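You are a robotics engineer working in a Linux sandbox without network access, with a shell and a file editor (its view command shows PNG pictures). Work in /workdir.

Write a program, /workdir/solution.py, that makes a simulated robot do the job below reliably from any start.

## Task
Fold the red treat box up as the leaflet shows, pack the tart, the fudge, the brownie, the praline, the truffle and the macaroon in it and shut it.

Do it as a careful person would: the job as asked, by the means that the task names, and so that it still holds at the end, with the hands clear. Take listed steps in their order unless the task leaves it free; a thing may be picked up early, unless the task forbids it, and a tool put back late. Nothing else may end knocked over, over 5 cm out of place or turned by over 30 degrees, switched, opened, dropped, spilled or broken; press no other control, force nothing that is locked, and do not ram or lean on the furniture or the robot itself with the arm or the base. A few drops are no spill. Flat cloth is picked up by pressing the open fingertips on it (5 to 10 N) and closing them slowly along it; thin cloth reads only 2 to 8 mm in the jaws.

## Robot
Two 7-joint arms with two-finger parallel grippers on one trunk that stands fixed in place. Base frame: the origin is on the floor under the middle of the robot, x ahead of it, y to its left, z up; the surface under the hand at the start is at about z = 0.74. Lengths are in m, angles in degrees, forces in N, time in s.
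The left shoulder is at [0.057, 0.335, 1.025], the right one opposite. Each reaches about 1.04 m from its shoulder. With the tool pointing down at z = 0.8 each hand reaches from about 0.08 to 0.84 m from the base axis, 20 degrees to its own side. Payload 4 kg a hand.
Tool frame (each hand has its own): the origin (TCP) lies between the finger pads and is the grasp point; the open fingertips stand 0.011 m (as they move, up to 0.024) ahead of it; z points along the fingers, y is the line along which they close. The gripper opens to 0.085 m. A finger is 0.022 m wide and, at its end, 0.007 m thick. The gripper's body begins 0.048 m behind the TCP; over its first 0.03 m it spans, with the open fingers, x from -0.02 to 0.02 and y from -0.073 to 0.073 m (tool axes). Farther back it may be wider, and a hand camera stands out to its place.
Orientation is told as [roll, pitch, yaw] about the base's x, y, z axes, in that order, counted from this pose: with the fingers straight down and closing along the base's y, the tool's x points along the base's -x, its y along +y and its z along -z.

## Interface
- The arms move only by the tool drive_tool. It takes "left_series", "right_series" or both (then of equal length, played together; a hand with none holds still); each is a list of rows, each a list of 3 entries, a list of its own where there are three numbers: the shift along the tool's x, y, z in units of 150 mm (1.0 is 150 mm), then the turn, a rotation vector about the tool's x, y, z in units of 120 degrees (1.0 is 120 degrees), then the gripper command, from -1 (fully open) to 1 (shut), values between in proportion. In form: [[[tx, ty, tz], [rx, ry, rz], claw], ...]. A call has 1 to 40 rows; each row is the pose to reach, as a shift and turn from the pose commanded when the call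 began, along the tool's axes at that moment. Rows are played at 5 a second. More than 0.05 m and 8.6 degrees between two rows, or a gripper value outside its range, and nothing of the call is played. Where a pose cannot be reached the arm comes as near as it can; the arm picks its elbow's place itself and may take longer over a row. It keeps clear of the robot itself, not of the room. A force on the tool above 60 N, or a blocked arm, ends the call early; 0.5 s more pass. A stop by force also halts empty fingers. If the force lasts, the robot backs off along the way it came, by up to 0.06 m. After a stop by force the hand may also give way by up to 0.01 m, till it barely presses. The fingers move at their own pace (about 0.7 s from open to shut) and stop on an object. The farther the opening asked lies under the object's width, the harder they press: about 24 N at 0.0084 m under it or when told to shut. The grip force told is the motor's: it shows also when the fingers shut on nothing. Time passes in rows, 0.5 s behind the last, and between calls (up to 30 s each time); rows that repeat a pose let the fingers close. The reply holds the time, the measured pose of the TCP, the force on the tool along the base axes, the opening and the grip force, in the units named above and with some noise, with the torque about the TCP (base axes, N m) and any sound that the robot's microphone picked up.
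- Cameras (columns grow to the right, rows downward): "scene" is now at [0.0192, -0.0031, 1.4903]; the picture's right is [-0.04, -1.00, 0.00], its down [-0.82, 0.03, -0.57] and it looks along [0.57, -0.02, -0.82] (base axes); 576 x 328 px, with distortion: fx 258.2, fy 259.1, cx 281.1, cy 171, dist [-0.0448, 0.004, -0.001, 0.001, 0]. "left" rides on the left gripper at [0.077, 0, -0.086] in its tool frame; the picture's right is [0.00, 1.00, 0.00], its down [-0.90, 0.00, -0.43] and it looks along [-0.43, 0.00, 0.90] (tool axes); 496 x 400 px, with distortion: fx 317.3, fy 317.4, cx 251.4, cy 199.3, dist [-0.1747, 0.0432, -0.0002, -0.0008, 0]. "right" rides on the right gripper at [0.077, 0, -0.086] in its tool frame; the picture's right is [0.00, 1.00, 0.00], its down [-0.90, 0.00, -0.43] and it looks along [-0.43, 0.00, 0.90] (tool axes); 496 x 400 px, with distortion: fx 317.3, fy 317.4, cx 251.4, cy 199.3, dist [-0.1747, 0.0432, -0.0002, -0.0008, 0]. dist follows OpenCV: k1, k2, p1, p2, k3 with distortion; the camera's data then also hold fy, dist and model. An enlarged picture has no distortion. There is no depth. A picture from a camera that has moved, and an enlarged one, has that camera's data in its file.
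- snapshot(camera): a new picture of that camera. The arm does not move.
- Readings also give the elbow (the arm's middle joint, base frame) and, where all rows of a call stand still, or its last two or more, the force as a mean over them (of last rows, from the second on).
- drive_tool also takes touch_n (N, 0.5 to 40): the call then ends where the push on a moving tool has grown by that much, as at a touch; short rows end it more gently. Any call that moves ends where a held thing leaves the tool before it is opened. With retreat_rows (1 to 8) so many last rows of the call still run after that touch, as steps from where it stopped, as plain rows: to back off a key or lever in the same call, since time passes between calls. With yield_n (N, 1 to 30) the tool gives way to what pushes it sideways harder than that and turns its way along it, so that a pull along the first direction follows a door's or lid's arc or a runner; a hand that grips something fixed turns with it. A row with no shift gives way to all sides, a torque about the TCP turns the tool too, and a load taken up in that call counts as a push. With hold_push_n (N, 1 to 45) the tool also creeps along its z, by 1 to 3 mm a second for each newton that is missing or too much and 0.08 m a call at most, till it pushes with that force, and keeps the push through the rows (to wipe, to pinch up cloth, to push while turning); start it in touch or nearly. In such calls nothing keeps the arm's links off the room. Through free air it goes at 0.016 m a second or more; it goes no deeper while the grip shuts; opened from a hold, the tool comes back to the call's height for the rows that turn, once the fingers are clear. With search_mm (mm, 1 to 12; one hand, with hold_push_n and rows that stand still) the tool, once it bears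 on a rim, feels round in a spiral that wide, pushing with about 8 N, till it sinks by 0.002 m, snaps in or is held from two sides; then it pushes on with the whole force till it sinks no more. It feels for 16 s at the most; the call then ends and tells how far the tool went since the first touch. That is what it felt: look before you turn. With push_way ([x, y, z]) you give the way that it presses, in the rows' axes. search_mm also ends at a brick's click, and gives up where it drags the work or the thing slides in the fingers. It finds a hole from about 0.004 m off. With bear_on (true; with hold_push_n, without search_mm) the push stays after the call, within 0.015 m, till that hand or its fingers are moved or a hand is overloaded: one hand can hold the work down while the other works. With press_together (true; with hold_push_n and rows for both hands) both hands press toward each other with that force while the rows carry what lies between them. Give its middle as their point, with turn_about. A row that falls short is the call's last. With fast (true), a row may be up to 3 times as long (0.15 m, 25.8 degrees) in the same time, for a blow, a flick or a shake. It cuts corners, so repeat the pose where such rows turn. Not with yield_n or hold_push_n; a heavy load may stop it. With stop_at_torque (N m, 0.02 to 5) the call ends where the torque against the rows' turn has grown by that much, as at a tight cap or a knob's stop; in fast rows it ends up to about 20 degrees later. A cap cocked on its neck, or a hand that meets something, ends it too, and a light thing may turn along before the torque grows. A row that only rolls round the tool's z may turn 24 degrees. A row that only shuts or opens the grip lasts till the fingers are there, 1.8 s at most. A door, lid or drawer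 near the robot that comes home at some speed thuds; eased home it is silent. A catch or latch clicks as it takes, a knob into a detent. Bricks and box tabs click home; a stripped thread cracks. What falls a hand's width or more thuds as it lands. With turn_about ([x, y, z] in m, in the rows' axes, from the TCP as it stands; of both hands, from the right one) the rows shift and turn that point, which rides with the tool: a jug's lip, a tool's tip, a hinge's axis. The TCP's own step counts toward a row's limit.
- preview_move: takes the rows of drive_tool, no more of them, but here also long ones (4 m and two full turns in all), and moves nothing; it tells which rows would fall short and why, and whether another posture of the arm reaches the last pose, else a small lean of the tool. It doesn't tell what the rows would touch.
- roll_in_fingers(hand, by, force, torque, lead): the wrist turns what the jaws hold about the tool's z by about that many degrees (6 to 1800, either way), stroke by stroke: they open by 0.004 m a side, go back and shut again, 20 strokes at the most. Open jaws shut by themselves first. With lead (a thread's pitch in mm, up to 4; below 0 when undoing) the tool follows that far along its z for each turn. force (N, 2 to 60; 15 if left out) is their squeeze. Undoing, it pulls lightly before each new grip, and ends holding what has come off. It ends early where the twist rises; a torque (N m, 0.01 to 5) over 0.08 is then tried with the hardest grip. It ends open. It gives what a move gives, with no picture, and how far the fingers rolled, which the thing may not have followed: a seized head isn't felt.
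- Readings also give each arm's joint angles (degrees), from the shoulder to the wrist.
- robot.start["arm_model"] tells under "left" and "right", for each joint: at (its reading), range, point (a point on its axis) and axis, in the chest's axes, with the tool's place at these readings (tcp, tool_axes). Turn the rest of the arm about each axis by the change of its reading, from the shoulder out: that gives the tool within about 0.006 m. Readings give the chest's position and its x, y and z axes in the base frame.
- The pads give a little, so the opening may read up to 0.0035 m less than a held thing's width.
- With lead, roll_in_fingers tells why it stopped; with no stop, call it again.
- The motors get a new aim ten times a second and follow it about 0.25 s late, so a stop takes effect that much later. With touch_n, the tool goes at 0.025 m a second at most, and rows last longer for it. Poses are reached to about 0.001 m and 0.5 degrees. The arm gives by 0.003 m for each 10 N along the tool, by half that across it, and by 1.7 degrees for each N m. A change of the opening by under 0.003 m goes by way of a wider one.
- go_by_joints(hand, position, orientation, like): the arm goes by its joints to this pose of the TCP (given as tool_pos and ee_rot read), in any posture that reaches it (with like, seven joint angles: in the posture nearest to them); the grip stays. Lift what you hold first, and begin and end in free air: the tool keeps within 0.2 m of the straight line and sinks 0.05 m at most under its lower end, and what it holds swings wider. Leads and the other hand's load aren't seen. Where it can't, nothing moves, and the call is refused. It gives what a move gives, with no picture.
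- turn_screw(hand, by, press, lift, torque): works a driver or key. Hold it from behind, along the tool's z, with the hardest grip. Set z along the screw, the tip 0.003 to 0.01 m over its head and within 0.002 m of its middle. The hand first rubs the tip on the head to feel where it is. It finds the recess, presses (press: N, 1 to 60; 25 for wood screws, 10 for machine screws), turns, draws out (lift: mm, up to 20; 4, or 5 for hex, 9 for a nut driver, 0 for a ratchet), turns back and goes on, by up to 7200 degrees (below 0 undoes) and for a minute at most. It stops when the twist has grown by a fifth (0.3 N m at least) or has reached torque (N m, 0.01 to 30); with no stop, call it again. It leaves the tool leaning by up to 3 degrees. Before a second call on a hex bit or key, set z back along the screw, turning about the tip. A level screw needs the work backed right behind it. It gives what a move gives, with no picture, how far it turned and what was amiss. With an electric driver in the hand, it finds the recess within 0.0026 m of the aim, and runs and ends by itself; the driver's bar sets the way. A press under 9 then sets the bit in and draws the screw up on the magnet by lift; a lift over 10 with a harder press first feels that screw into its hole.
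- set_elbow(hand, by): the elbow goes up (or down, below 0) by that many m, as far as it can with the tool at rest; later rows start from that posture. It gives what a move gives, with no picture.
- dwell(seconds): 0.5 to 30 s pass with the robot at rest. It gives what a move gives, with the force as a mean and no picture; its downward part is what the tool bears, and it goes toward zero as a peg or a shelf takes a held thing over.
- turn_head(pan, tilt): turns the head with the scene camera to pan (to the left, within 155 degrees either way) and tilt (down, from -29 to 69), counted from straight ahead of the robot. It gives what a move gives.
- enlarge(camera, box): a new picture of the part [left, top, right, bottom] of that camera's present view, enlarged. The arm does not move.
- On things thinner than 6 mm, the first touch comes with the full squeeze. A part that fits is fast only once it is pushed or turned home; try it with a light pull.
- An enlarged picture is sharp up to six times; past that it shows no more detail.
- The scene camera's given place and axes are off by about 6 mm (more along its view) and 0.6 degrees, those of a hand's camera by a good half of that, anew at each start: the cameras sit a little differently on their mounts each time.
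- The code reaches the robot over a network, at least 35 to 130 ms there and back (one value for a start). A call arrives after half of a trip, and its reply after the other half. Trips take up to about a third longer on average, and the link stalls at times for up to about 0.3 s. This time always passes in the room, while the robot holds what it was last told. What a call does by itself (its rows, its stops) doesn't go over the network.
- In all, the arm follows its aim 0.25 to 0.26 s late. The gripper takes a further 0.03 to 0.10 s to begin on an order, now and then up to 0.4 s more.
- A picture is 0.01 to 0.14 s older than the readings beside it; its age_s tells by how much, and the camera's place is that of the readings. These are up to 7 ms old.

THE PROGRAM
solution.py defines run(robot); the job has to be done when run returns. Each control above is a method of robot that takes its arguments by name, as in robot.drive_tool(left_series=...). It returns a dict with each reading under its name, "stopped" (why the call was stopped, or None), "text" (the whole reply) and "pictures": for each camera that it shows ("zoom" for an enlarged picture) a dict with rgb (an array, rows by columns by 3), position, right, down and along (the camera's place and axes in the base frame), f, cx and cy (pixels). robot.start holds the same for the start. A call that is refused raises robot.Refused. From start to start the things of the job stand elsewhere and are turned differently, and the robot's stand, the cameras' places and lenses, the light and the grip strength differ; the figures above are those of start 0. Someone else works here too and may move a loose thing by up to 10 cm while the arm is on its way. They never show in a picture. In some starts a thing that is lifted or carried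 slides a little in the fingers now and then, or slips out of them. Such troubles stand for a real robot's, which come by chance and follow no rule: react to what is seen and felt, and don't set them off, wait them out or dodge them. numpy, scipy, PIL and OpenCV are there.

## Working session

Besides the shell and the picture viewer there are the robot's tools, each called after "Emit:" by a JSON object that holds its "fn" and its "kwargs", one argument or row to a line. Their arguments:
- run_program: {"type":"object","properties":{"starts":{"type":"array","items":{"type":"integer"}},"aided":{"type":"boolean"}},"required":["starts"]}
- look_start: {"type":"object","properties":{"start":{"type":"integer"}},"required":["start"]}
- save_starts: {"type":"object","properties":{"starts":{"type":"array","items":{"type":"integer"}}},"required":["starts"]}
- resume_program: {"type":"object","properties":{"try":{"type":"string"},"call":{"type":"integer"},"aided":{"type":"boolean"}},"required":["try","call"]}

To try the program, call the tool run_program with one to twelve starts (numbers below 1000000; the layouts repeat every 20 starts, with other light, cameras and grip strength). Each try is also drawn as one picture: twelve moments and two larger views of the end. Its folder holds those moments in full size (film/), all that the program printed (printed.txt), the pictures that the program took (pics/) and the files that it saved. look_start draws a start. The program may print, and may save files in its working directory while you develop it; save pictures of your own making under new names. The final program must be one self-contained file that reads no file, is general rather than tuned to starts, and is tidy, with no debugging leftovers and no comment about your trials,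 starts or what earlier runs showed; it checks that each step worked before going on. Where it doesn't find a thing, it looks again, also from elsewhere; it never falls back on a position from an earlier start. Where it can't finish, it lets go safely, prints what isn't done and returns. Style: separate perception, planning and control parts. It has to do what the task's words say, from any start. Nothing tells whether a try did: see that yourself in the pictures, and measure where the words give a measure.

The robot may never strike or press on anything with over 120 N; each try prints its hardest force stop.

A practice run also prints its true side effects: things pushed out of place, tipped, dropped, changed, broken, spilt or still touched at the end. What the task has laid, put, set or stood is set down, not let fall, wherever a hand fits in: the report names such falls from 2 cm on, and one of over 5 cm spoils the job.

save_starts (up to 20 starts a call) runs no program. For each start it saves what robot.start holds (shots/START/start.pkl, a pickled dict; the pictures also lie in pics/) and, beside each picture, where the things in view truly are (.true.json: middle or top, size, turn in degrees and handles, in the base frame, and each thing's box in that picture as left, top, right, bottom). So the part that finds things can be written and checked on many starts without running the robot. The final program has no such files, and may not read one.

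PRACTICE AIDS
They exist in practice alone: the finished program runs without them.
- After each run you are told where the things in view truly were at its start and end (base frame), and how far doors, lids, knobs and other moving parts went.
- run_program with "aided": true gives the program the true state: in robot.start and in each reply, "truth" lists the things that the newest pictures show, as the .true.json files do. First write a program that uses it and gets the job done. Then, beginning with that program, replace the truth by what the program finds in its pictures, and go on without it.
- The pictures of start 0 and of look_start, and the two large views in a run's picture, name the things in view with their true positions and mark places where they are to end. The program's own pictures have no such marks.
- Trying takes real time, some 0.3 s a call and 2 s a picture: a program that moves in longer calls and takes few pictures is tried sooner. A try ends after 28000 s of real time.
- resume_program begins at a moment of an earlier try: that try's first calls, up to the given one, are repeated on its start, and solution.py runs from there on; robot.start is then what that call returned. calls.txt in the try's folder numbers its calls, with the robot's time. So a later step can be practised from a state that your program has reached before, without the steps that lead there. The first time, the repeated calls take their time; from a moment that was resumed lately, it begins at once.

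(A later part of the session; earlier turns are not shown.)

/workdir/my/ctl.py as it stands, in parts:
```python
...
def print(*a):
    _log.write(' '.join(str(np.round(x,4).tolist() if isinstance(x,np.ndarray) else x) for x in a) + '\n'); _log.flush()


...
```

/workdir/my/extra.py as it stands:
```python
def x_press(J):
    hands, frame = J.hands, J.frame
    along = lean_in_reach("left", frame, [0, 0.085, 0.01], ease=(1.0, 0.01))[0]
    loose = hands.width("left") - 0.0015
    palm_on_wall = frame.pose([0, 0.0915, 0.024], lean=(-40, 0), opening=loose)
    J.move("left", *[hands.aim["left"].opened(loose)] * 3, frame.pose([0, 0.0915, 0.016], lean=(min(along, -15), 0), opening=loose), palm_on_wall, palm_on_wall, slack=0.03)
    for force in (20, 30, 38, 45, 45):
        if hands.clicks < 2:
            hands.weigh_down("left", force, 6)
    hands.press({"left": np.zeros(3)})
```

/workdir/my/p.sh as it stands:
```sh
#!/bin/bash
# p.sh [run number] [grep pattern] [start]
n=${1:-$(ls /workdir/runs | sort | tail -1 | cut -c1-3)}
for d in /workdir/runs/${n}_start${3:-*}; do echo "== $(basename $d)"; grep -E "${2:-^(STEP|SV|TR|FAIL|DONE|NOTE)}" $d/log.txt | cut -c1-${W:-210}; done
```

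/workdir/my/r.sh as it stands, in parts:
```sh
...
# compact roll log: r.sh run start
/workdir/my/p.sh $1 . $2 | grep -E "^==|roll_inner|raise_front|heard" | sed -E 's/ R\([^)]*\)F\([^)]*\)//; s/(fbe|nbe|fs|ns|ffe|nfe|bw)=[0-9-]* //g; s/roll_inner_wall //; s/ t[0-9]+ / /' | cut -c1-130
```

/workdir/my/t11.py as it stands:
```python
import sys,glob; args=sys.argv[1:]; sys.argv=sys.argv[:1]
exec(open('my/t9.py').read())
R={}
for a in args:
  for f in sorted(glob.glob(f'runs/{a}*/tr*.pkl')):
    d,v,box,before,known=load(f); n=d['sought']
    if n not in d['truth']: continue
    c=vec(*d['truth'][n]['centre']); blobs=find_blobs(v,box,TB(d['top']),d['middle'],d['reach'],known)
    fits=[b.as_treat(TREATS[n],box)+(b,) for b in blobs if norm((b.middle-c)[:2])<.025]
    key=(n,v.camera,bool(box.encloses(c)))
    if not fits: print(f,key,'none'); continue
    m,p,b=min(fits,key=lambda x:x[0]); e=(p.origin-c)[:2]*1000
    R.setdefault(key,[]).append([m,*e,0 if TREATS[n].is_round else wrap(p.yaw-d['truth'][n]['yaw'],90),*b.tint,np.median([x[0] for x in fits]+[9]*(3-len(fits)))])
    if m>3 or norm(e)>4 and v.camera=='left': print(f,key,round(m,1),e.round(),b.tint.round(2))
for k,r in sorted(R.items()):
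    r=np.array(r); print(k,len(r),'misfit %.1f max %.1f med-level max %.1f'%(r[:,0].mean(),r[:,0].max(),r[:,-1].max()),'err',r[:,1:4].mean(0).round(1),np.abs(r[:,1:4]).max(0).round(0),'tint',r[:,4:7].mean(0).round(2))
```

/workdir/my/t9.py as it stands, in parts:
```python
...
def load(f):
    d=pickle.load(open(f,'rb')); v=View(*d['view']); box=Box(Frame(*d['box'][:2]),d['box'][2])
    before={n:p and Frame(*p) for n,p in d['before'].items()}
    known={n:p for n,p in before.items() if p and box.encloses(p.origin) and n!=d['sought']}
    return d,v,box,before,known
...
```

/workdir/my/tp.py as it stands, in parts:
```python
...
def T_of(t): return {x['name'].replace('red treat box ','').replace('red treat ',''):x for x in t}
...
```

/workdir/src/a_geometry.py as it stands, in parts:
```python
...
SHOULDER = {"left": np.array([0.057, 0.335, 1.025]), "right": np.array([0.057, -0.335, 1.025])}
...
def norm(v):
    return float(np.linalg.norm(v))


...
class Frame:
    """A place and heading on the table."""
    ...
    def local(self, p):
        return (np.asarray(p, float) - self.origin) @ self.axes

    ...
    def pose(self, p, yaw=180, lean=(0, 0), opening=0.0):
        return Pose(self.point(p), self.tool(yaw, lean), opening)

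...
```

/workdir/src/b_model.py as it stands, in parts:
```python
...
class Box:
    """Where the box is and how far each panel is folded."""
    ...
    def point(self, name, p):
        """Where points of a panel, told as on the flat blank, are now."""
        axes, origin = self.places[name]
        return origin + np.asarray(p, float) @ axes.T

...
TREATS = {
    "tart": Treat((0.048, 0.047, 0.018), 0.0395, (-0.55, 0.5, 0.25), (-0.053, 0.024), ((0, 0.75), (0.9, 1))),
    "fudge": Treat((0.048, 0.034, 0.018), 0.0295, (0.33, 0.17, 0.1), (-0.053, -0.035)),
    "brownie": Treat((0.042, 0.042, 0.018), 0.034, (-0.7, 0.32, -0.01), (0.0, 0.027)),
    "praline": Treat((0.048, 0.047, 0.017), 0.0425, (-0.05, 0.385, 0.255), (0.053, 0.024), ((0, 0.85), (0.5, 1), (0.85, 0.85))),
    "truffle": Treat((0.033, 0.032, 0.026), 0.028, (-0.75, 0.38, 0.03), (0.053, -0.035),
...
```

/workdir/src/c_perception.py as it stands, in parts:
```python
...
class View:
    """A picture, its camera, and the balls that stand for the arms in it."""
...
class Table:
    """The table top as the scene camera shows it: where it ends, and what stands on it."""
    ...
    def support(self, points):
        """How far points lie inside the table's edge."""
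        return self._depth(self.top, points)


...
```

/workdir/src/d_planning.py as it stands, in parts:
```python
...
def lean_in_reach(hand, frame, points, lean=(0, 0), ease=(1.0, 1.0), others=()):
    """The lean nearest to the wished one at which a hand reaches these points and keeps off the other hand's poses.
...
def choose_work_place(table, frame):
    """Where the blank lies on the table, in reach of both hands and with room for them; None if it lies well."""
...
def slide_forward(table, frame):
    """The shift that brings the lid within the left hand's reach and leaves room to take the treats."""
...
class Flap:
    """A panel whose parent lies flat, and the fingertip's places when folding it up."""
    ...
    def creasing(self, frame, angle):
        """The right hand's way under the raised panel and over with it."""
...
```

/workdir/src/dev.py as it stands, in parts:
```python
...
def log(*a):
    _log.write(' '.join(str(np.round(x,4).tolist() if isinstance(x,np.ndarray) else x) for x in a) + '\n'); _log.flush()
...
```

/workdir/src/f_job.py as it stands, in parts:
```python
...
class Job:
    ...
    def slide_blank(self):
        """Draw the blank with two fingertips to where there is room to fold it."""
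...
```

Emit:
{"fn": "resume_program", "kwargs": {
  "try": "047_start1",
  "call": 137,
  "aided": true
}}

```text
start 1: the program ran to its end; ended at 223 s after 5 calls; force stops 0; side effects: treats is still touched; treats front is still touched; treats roll is still touched; treats inner is still touched; picture: runs/049_start1/film.png
truly, at the start (base frame, m): red treat box middle [0.593, -0.315, 0.741], turned 134.0 degrees; tart middle [0.579, -0.024, 0.749], turned -151.0 degrees; red treat box inside top [0.592, -0.316, 0.743], turned 134.0 degrees; fudge middle [0.484, -0.03, 0.749], turned -93.0 degrees; brownie middle [0.601, 0.083, 0.749], turned -140.0 degrees; praline middle [0.525, 0.28, 0.748], turned 69.0 degrees; truffle middle [0.72, 0.012, 0.753], turned 141.0 degrees; macaroon middle [0.687, 0.158, 0.752], turned -67.0 degrees; red treat box right back ear middle [0.422, -0.314, 0.741], turned to 0.0 degrees (shut 90.0, open 0.0); red treat box right side middle [0.51, -0.229, 0.741], turned to 0.0 degrees (shut 90.0, open 0.0); red treat box back wall middle [0.504, -0.401, 0.741], turned to -0.0 degrees (shut 90.0, open 0.0); red treat box right lid wing middle [0.34, -0.408, 0.741], turned to 0.0 degrees (shut 90.0, open 0.0); red treat box right front ear middle [0.599, -0.144, 0.741], turned to 0.0 degrees (shut 90.0, open 0.0); red treat box lid middle [0.418, -0.484, 0.741], turned to -0.0 degrees (shut 90.0, open 0.0); red treat box front wall middle [0.683, -0.228, 0.741], turned to -0.0 degrees (shut 90.0, open 0.0); red treat box left back ear middle [0.588, -0.485, 0.741], turned to 0.0 degrees (shut 90.0, open 0.0)
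truly, at the end (base frame, m): red treat box middle [0.579, -0.304, 0.741], turned 178.0 degrees; tart middle [0.579, -0.024, 0.749], turned -151.0 degrees; red treat box inside top [0.579, -0.306, 0.743], turned 178.0 degrees; fudge middle [0.484, -0.03, 0.749], turned -93.0 degrees; brownie middle [0.601, 0.083, 0.749], turned -140.0 degrees; praline middle [0.525, 0.28, 0.748], turned 69.0 degrees; truffle middle [0.72, 0.012, 0.753], turned 141.0 degrees; macaroon middle [0.687, 0.158, 0.752], turned -67.0 degrees; red treat box front wall middle [0.582, -0.207, 0.769], turned to 89.7 degrees (shut 90.0, open 0.0); red treat box inner wall middle [0.582, -0.214, 0.771], turned to 101.8 degrees (shut 90.0, open 0.0); red treat box wall top middle [0.582, -0.211, 0.797], turned to 78.6 degrees (shut 90.0, open 0.0); red treat box right front ear middle [0.52, -0.208, 0.77], turned to 89.6 degrees (shut 90.0, open 0.0); red treat box back wall middle [0.574, -0.428, 0.742], turned to 0.2 degrees (shut 90.0, open 0.0); red treat box right back ear middle [0.512, -0.396, 0.77], turned to 86.8 degrees (shut 90.0, open 0.0); red treat box left back ear middle [0.638, -0.402, 0.77], turned to 84.8 degrees (shut 90.0, open 0.0); red treat box left front ear middle [0.645, -0.213, 0.77], turned to 89.6 degrees (shut 90.0, open 0.0)
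truly, parts that move: red treat box right back ear turns from 90 (shut) to 0 (open) degrees: 0 at the start, -63.3 to 162.8 on the way, 86.8 at the end; red treat box right side turns from 90 (shut) to 0 (open) degrees: 0 at the start, 0 to 156.9 on the way, 89.5 at the end; red treat box back wall turns from 90 (shut) to 0 (open) degrees: -0 at the start, -0 to 1.1 on the way, 0.2 at the end; red treat box right lid wing turns from 90 (shut) to 0 (open) degrees: 0 at the start, 0 to 0.9 on the way, 0.9 at the end; red treat box right front ear turns from 90 (shut) to 0 (open) degrees: 0 at the start, -63.3 to 162.6 on the way, 89.6 at the end; red treat box lid turns from 90 (shut) to 0 (open) degrees: -0 at the start, -0 to 0.1 on the way, -0 at the end; red treat box front wall turns from 90 (shut) to 0 (open) degrees: -0 at the start, -0 to 90.5 on the way, 89.7 at the end; red treat box left back ear turns from 90 (shut) to 0 (open) degrees: 0 at the start, -72.5 to 159.8 on the way, 84.8 at the end
```

```bash
cd /workdir && ls runs | tail -4; for r in 048 049; do my/p.sh $r . | sed -E 's/ R\([^)]*\)F\([^)]*\)//; s/(fbe|nbe|fs|ns|ffe|nfe|bw)=[0-9-]* //g' | cut -c1-150; done
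```

```text
047_start7
047_start9
048_start18
049_start1
== 048_start18
STEP x_press #138 t216 at 529,-168,740 0.3 J 38,58,-7,65,8,58,-46 -23,52,-35,102,12,32,-11
  x_press #139 t221 L(3,96,30)F(0,-0,-7)w11.2g6 | fw=90 iw=122 wt=54 box(-0,3,-0)
  weigh_down #140 t222 L(-2,97,14)F(1,-5,6)w10.0g5 | fw=90 iw=122 wt=56 box(-0,3,-0)
  weigh_down #141 t224 L(-3,97,11)F(5,-6,27)w10.0g3 | fw=90 iw=110 wt=69 box(-0,3,-0)
  weigh_down #142 t226 L(-4,97,10)F(8,-7,37)w10.6g4 | fw=90 iw=99 wt=81 box(-0,3,-0) heard: click, click
  press #143 t228 L(-3,97,10)F(-6,-0,6)w9.7g2 | fw=90 iw=99 wt=81 box(-0,3,-0)
  press #144 t229 L(-3,97,11)F(1,0,3)w9.7g2 | fw=90 iw=100 wt=81 box(-0,3,-0)
  press #145 t231 L(-3,97,11)F(-2,1,0)w9.7g2 | fw=90 iw=100 wt=81 box(-0,3,-0)
STEP END #145 t231 at 529,-168,740 0.3 J 82,57,39,102,23,8,-87 -23,52,-35,102,12,32,-11
DONE t231 at 529,-168,740 0.3
== 049_start1
STEP x_press #138 t214 at 578,-305,740 -2.6 J 50,70,-4,39,18,62,-55 -30,53,-25,89,1,43,11
  x_press #139 t217 L(-1,94,18)F(2,4,-7)w9.6g11 | fw=90 iw=120 wt=59 box(1,1,1)
  weigh_down #140 t219 L(-2,94,14)F(6,-0,15)w9.6g11 | fw=90 iw=119 wt=60 box(1,1,1)
  weigh_down #141 t221 L(-3,94,12)F(10,-2,28)w9.6g11 | fw=90 iw=116 wt=63 box(1,1,1)
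  weigh_down #142 t223 L(-4,94,10)F(-1,0,3)w9.6g11 | fw=90 iw=102 wt=79 box(1,1,1) stops so far: 1 stopped in row 6 (left hand): the arm was blocked; 
FAIL Failure('stopped in row 6 (left hand): the arm was blocked; the commanded pose is now the measured one') weigh_down:1048 <- x_press:1633 <- dev_r
```

```bash
cd /workdir && grep "#142" runs/049_start1/log.txt | cut -c150-500; tail -3 runs/049_start1/calls.txt | cut -c1-300; ls -la --time-style=full-iso runs/048_start18/solution.py runs/048_start18/log.txt runs/049_start1/log.txt my/extra.py; grep -h "blocked" runs/*/log.txt runs/*/printed.txt | cut -c1-260 | tail -12
```

```text
stopped in row 6 (left hand): the arm was blocked; the commanded pose is now the measured one
140 219.2 s drive_tool
141 221.0 s drive_tool
142 223.3 s drive_tool
-rw-r--r-- 1 agent agent   580 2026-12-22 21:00:26.401648661 +0000 my/extra.py
-rw-r--r-- 1 agent agent  1139 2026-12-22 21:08:57.292405669 +0000 runs/048_start18/log.txt
-rw-r--r-- 1 agent agent 94243 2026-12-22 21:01:22.486493277 +0000 runs/048_start18/solution.py
-rw-r--r-- 1 agent agent   940 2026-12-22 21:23:48.711018231 +0000 runs/049_start1/log.txt
  roll_inner_wall #136 t210 L(1,84,61)F(-4,8,8)w26 R(-0,-54,3)F(-0,-6,32) | fbe=84 ffe=113 fw=93 iw=38 nbe=85 nfe=115 wt=47 box(0,0,0) stops so far: 1 stopped in row 2 (left hand): the arm was blocked; the commanded pose is now the measured one
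FAIL Failure('stopped in row 2 (left hand): the arm was blocked; the commanded pose is now the measured one') roll_inner_wall:1053 <- fold_front:1070 <- dev_run:1228 J 41,56,-8,66,4,32,-44 -28,52,-22,89,-4,44,15
  press #168 t249 L(-3,-198,7)F(-1,0,2) R(-98,-341,100)F(0,0,0) | fbe=83 nbe=82 ns=90 box(-3,1,-0) stops so far: 1 stopped in row 4 (left hand): the arm was blocked (hand on something outside); the commanded pose is now the measured one
FAIL Failure('stopped in row 4 (left hand): the arm was blocked (hand on something outside); the commanded pose is now the measured one') press:1043 <- bear:1108 <- fold_up:1212 <- fold_wings:1341 <- dev_run:1612 J 49,72,-20,44,20,33,-63 -52,33,-34,106,24,49,6
  weigh_down #142 t223 L(-4,94,10)F(-1,0,3)w9.6g11 R(1,-53,2)F(-0,-3,31) | fbe=85 ffe=90 fw=90 iw=102 nbe=87 nfe=90 wt=79 box(1,1,1) stops so far: 1 stopped in row 6 (left hand): the arm was blocked; the commanded pose is now the measured one
FAIL Failure('stopped in row 6 (left hand): the arm was blocked; the commanded pose is now the measured one') weigh_down:1048 <- x_press:1633 <- dev_run:1621 J 68,64,18,68,34,32,-88 -30,53,-25,89,1,44,11
<run_path>.Failure: stopped in row 2 (left hand): the arm was blocked (hand on something outside); the commanded pose is now the measured one
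<run_path>.Failure: stopped in row 11 (left hand): the arm was blocked (forearm on something outside); the commanded pose is now the measured one
```

```bash
cd /workdir && cat > my/t14.py <<'E'
import sys; sys.argv=['x']; __name__='x'
exec(open('my/tp.py').read()); exec(open('src/d_planning.py').read())
import json; np.set_printoptions(suppress=True,linewidth=200)
for s in range(20):
    st=pickle.load(open(f'shots/{s}/start.pkl','rb'))
    T=T_of(json.load(open(f'shots/{s}/pics/000_scene.true.json'))['things']); b=T['box']
    sv=View('scene',st['pictures']['scene'],[],np.zeros(6))
    box=Box(Frame([*b['centre'][:2],.74],b['yaw']%360-180)); tb=Table(sv,box)
    w=choose_work_place(tb,box.frame) or box.frame
    f=Frame(w.origin+slide_forward(tb,w),w.yaw)
    spot=f.point([0,-.2,0]); tilt=lean_in_reach('left',f,[0,-.2,0],(-10,22),others=Flap("near wing", -0.24).creasing(f, 145))
    p=f.pose([0,-.2,0],lean=tilt)
    edge=next(x for x in np.arange(.1,.6,.005) if tb.support(np.array([[x,-.2,0]]))[0]>0)
    tr=sorted((np.round(f.local(T[n]['centre'])[:2]*1000).astype(int).tolist() for n in TREATS if n in T),key=lambda q:q[1])[:3]
    print(s,'edge %.2f'%edge,'work',np.round(w.origin[:2],3),w.yaw,'->',np.round(f.origin[:2],3),'d %.2f'%norm((spot-SHOULDER['left'])[:2]),'lean',tilt,'span %.3f'%norm(p.wrist-SHOULDER['left']),tr)
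E
python3 my/t14.py; grep -h "STEP fold_sides" runs/047*/log.txt | cut -c1-60
```

```text
0 edge 0.36 work [ 0.545 -0.18 ] -3.0 -> [ 0.549 -0.105] d 0.80 lean [-10.  27.] span 0.652 [[-87, 170], [132, 251], [-30, 266]]
1 edge 0.40 work [ 0.565 -0.29 ] 6.0 -> [ 0.55  -0.191] d 0.89 lean [-15.  30.] span 0.704 [[47, 163], [-48, 167], [191, 184]]
2 edge 0.25 work [ 0.425 -0.19 ] 0.0 -> [ 0.425 -0.155] d 0.78 lean [-10.  27.] span 0.623 [[228, 249], [94, 253], [28, 305]]
3 edge 0.31 work [ 0.495 -0.22 ] 0.0 -> [ 0.495 -0.185] d 0.84 lean [-10.  27.] span 0.686 [[-29, 230], [75, 270], [128, 368]]
4 edge 0.36 work [ 0.54 -0.26] 0.0 -> [ 0.545 -0.17 ] d 0.86 lean [-10.  27.] span 0.703 [[169, 221], [-42, 286], [67, 294]]
5 edge 0.26 work [ 0.485 -0.2  ] 0.0 -> [ 0.485 -0.09 ] d 0.76 lean [-10.  27.] span 0.603 [[147, 150], [-36, 166], [-150, 196]]
6 edge 0.26 work [ 0.44 -0.2 ] 0.0 -> [ 0.44 -0.17] d 0.80 lean [-10.  27.] span 0.644 [[-88, 248], [173, 248], [82, 285]]
7 edge 0.21 work [ 0.39 -0.16] 0.0 -> [ 0.39 -0.16] d 0.77 lean [-10.  26.] span 0.616 [[-147, 242], [-107, 334], [103, 366]]
8 edge 0.35 work [ 0.52 -0.17] 0.0 -> [ 0.515 -0.075] d 0.76 lean [-10.  27.] span 0.611 [[139, 142], [120, 243], [230, 247]]
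9 edge 0.22 work [ 0.405 -0.16 ] 0.0 -> [ 0.41 -0.16] d 0.78 lean [-8. 26.] span 0.630 [[-134, 285], [27, 377], [143, 377]]
10 edge 0.31 work [ 0.49 -0.22] -3.0 -> [ 0.476 -0.104] d 0.76 lean [-10.  27.] span 0.605 [[118, 158], [18, 241], [142, 256]]
11 edge 0.26 work [ 0.469 -0.21 ] 1.0 -> [ 0.462 -0.11 ] d 0.76 lean [-10.  27.] span 0.607 [[140, 153], [61, 222], [-114, 227]]
12 edge 0.35 work [ 0.515 -0.24 ] 3.0 -> [ 0.506 -0.06 ] d 0.75 lean [-10.  27.] span 0.597 [[115, 229], [241, 236], [-51, 283]]
13 edge 0.21 work [ 0.415 -0.2  ] 3.0 -> [ 0.414 -0.18 ] d 0.80 lean [-10.  27.] span 0.644 [[-36, 310], [59, 333], [145, 336]]
14 edge 0.21 work [ 0.465 -0.17 ] 0.0 -> [ 0.455 -0.17 ] d 0.81 lean [-10.  27.] span 0.652 [[-105, 239], [98, 260], [-14, 305]]
15 edge 0.21 work [ 0.385 -0.27 ] 0.0 -> [ 0.38 -0.27] d 0.87 lean [-11.  27.] span 0.705 [[45, 249], [260, 273], [275, 371]]
16 edge 0.31 work [ 0.505 -0.26 ] 0.0 -> [ 0.53 -0.2 ] d 0.87 lean [-13.  28.] span 0.705 [[-146, 142], [-37, 231], [19, 291]]
17 edge 0.30 work [ 0.475 -0.17 ] 0.0 -> [ 0.475 -0.095] d 0.76 lean [-10.  27.] span 0.601 [[144, 153], [-71, 182], [85, 272]]
18 edge 0.35 work [ 0.52 -0.17] 0.0 -> [ 0.52  -0.065] d 0.76 lean [-10.  27.] span 0.606 [[248, 152], [-35, 169], [47, 220]]
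19 edge 0.21 work [ 0.43 -0.19] 0.0 -> [ 0.43 -0.15] d 0.78 lean [-10.  27.] span 0.621 [[-141, 224], [3, 257], [-83, 329]]
STEP fold_sides #33 t55 at 522,-196,740 -0.8 J 26,37,-15,89,
STEP fold_sides #34 t54 at 579,-305,740 -2.8 J 34,50,-15,62,
STEP fold_sides #39 t61 at 518,-168,740 -0.4 J 28,35,-7,93,-
STEP fold_sides #21 t36 at 456,-163,740 2.1 J 26,32,-14,99,6
STEP fold_sides #41 t63 at 382,-270,740 -0.1 J 35,33,-26,100
STEP fold_sides #42 t62 at 507,-268,740 -0.4 J 33,41,-16,81,
STEP fold_sides #31 t52 at 528,-170,740 -0.1 J 23,36,-14,90,
STEP fold_sides #29 t47 at 429,-180,740 -0.0 J 29,28,-15,106
STEP fold_sides #58 t82 at 437,-180,740 -0.3 J 38,28,-2,105,
STEP fold_sides #32 t50 at 534,-182,740 -1.3 J 22,36,-18,90,
STEP fold_sides #23 t37 at 394,-156,740 0.0 J 41,24,-2,112,-
STEP fold_sides #31 t46 at 450,-168,740 -0.2 J 35,28,-2,104,
```

```bash
cd /workdir && for s in 0 7 9 12 19 16; do echo "== $s"; sed -n '/STEP fold_wings/,/pry/p' runs/047_start$s/log.txt | grep -E "^  (hold|press|bear)" | sed -E 's/ R\(.*box/ box/' | cut -c1-70 | tail -n +2 | tr '\n' ';' | sed 's/  */ /g'; echo; done; for s in 1 4 15; do echo "== $s";  sed -n '/STEP fold_sides/,/pry/p' runs/047_start$s/log.txt | grep -E "^  (hold|press|bear)" | sed -E 's/ R\(.*box/ box/' | cut -c1-70 | tail -n +2 | tr '\n' ';' | sed 's/  */ /g'; echo; done
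```

```text
== 0
 hold #149 t232 L(-2,-198,9)F(0,1,0) box(-1,0,0); press #150 t233 L(-3,-196,5)F(3,-2,11) box(-1,0,0); press #151 t235 L(-3,-196,5)F(5,-0,21) box(-1,0,0); press #152 t236 L(-3,-196,5)F(7,-2,25) box(-1,0,0); press #153 t238 L(-3,-196,4)F(6,0,28) box(-1,0,0); bear #154 t238 L(-3,-196,4)F(6,0,27) box(-1,0,0);
== 7
 hold #140 t210 L(-2,-201,8)F(1,0,-1) box(-1,0,0); press #141 t211 L(-3,-198,5)F(3,-4,12) box(-2,1,0); press #142 t213 L(-3,-198,5)F(5,-1,24) box(-2,1,0); press #143 t214 L(-3,-198,5)F(6,-0,26) box(-2,1,0); press #144 t215 L(-4,-198,4)F(7,-1,27) box(-2,1,0); bear #145 t216 L(-4,-198,4)F(6,1,29) box(-2,1,0);
== 9
 hold #149 t218 L(2,-200,8)F(0,0,-0) box(-2,0,1); press #150 t219 L(-0,-198,5)F(4,-2,12) box(-2,1,-0); press #151 t221 L(-0,-198,5)F(7,-1,22) box(-2,1,-0); press #152 t222 L(-0,-198,4)F(7,0,27) box(-2,1,-0); bear #153 t223 L(-0,-198,4)F(5,1,28) box(-2,1,-0);
== 12
 hold #157 t243 L(1,-200,12)F(-2,0,0) box(-0,0,-0); press #158 t244 L(-3,-199,5)F(4,1,13) box(-0,0,-0); press #159 t246 L(-3,-199,5)F(6,1,24) box(-0,0,-0); press #160 t247 L(-3,-199,5)F(6,1,28) box(-0,0,-0); press #161 t249 L(-3,-199,5)F(7,-1,28) box(-0,0,-0); bear #162 t250 L(-3,-199,5)F(7,-1,29) box(-0,0,-0);
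== 19
 hold #146 t230 L(1,-200,7)F(-0,-0,0) box(-1,-0,0); press #147 t232 L(-0,-198,5)F(6,-3,12) box(-2,-0,0); press #148 t233 L(-0,-198,5)F(5,1,23) box(-2,-0,0); press #149 t235 L(-0,-198,5)F(7,-1,24) box(-2,-0,0); press #150 t236 L(-0,-198,5)F(7,0,28) box(-2,-0,0); bear #151 t237 L(-0,-198,5)F(7,1,29) box(-2,-0,0);
== 16
 hold #164 t243 L(1,-200,7)F(-0,-0,0) box(-1,0,-0); press #165 t244 L(-2,-198,6)F(2,-3,9) box(-2,1,-0); press #166 t246 L(-2,-198,5)F(6,-2,18) box(-2,1,-0); press #167 t247 L(-2,-198,5)F(6,-1,21) box(-2,1,-0); press #168 t249 L(-3,-198,7)F(-1,0,2) box(-3,1,-0) stops so far: 1 s;
== 1
 hold #38 t58 L(0,59,6)F(0,-1,1) box(2,-1,-0); press #39 t59 L(-1,60,5)F(5,-2,14) box(1,0,-0); press #40 t61 L(-1,60,4)F(5,-0,21) box(1,0,-0); press #41 t62 L(-1,60,4)F(6,-0,26) box(1,0,-0); press #42 t63 L(-1,60,4)F(7,0,26) box(1,0,-0); bear #43 t64 L(-1,60,4)F(7,-0,26) box(1,0,-0);
== 4
 hold #36 t54 L(-1,59,6)F(-0,0,-0) box(1,-0,0); press #37 t56 L(-2,59,4)F(4,-1,20) box(0,-0,0); press #38 t57 L(-3,59,4)F(5,-0,28) box(0,-0,0); press #39 t58 L(-3,59,4)F(8,-1,31) box(0,-0,0); bear #40 t59 L(-3,59,4)F(9,-1,31) box(0,-0,0);
== 15
 hold #45 t68 L(-2,58,9)F(1,-1,-0) box(-1,0,0); press #46 t69 L(-2,60,3)F(3,-1,19) box(-1,0,0); press #47 t70 L(-2,59,3)F(4,-0,29) box(-1,0,0); press #48 t72 L(-2,60,3)F(7,2,32) box(-1,0,0); bear #49 t73 L(-2,60,3)F(7,1,31) box(-1,0,0);
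```

```bash
cd /workdir && cat > my/t15.py <<'E'
import sys,glob,pickle,json,re,numpy as np
run=sys.argv[1]
def T_of(t): return {x['name'].replace('red treat box ','').replace('red treat ',''):x for x in t}
for d in sorted(glob.glob(f'runs/{run}_start*')):
    s=int(d.split('start')[1]); T0=T_of(json.load(open(f'shots/{s%20}/pics/000_scene.true.json'))['things'])
    L=open(d+'/log.txt').read()
    m=re.search(r'STEP slide_blank.* at (-?\d+),(-?\d+),\d+ (\S+)',L)
    out=[]
    if m:
        e=np.array([int(m[1]),int(m[2])])-np.array(T0['box']['centre'][:2])*1000
        if np.abs(e).max()>6: out.append(f'box@start {e.round()}')
    last=None
    for l in L.split('\n'):
        b=re.search(r' box\((-?\d+),(-?\d+),(-?\d+)\)',l)
        if b and 'drag' not in l and not l.startswith(('  press','  swing','  find_blank','  look_over')) and max(abs(int(b[1])),abs(int(b[2])))>9 and last!=l.split()[0]: out.append(l.split()[0]+l.split()[1]+b[0]); last=l.split()[0]
    seen={}
    for f in sorted(glob.glob(d+'/sv*.pkl')+glob.glob(d+'/tr*.pkl'),key=lambda f:int(f[-6:-4])):
        T=pickle.load(open(f,'rb'))['truth']
        for n in ('tart','fudge','brownie','praline','truffle','macaroon'):
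            if n in T:
                c=np.array(T[n]['centre']); p=seen.get(n,np.array(T0[n]['centre']) if n in T0 else c)
                if np.linalg.norm(c-p)>.006 and 'box' in T and np.abs(c-T['box']['centre'])[:2].max()>.1: out.append(f'{n}@{f[-8:-4]} {((c-p)*1000).round()}')
                seen[n]=c
    print(s,out)
E
python3 my/t15.py 047; python3 my/t11.py 047 2>&1 | tail -20
```

```text
0 ['fold_front#142 box(-1,96,0)']
1 []
12 ['fold_front#150 box(-0,103,-1)']
13 ['touch#14 box(7,10,0)']
15 ['touch#14 box(-8,-13,-1)']
16 ['fold_front#157 box(23,75,-0)']
18 []
19 ['fold_front#139 box(-2,29,-0)']
2 ['touch#14 box(3,11,-0)']
4 []
7 []
9 ['fold_front#142 box(-2,45,0)']
runs/047_start12/tr41.pkl ('truffle', 'left', True) 1.9 [-4. -1.] [-0.73  0.38  0.  ]
runs/047_start12/tr49.pkl ('truffle', 'left', True) 1.9 [-4. -0.] [-0.75  0.38  0.02]
runs/047_start7/tr32.pkl ('brownie', 'left', False) 1.9 [-6. -2.] [-0.63  0.33 -0.01]
runs/047_start7/tr44.pkl ('fudge', 'left', True) 2.7 [-5. -2.] [ 0.3   0.16 -0.02]
('brownie', 'left', False) 4 misfit 1.3 max 1.9 med-level max 9.0 err [-1.4 -1.2  1.8] [6. 2. 7.] tint [-0.75  0.31 -0.01]
('brownie', 'left', True) 8 misfit 1.1 max 1.4 med-level max 1.7 err [-1.2 -1.3 -2.8] [2. 2. 4.] tint [-0.72  0.33 -0.02]
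('fudge', 'left', False) 4 misfit 1.2 max 1.7 med-level max 1.7 err [ 0.4 -0.3 -0.5] [1. 1. 1.] tint [0.31 0.18 0.16]
('fudge', 'left', True) 8 misfit 1.6 max 2.7 med-level max 3.3 err [-2.4 -1.6 -0.8] [5. 3. 4.] tint [0.39 0.16 0.01]
('macaroon', 'left', False) 4 misfit 1.1 max 1.3 med-level max 1.6 err [ 2.3 -1.3  0. ] [3. 2. 0.] tint [0.05 0.26 0.21]
('macaroon', 'left', True) 8 misfit 0.9 max 1.3 med-level max 1.4 err [-0.1  0.   0. ] [1. 1. 0.] tint [0.08 0.29 0.17]
('praline', 'left', False) 4 misfit 0.6 max 0.7 med-level max 0.9 err [ 0.3 -1.   0. ] [1. 1. 0.] tint [-0.14  0.36  0.27]
('praline', 'left', True) 8 misfit 0.6 max 0.9 med-level max 1.0 err [-1.1 -1.3  0. ] [2. 2. 0.] tint [-0.14  0.4   0.25]
('tart', 'left', False) 4 misfit 0.9 max 1.0 med-level max 1.2 err [ 0.  -1.2  0. ] [1. 2. 0.] tint [-0.57  0.47  0.19]
('tart', 'left', True) 8 misfit 1.3 max 1.8 med-level max 2.0 err [-0.7 -1.1  0. ] [2. 2. 0.] tint [-0.49  0.47  0.13]
('tart', 'scene', False) 4 misfit 1.1 max 1.2 med-level max 1.8 err [ 0.6 -1.6  0. ] [2. 2. 0.] tint [-0.51  0.51  0.32]
('truffle', 'left', False) 4 misfit 1.4 max 1.7 med-level max 1.9 err [ 0.3 -0.8  0. ] [1. 2. 0.] tint [-0.88  0.34  0.04]
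('truffle', 'left', True) 8 misfit 2.2 max 2.5 med-level max 3.2 err [-3.2 -0.8  0. ] [4. 1. 0.] tint [-0.69  0.35 -0.02]
```

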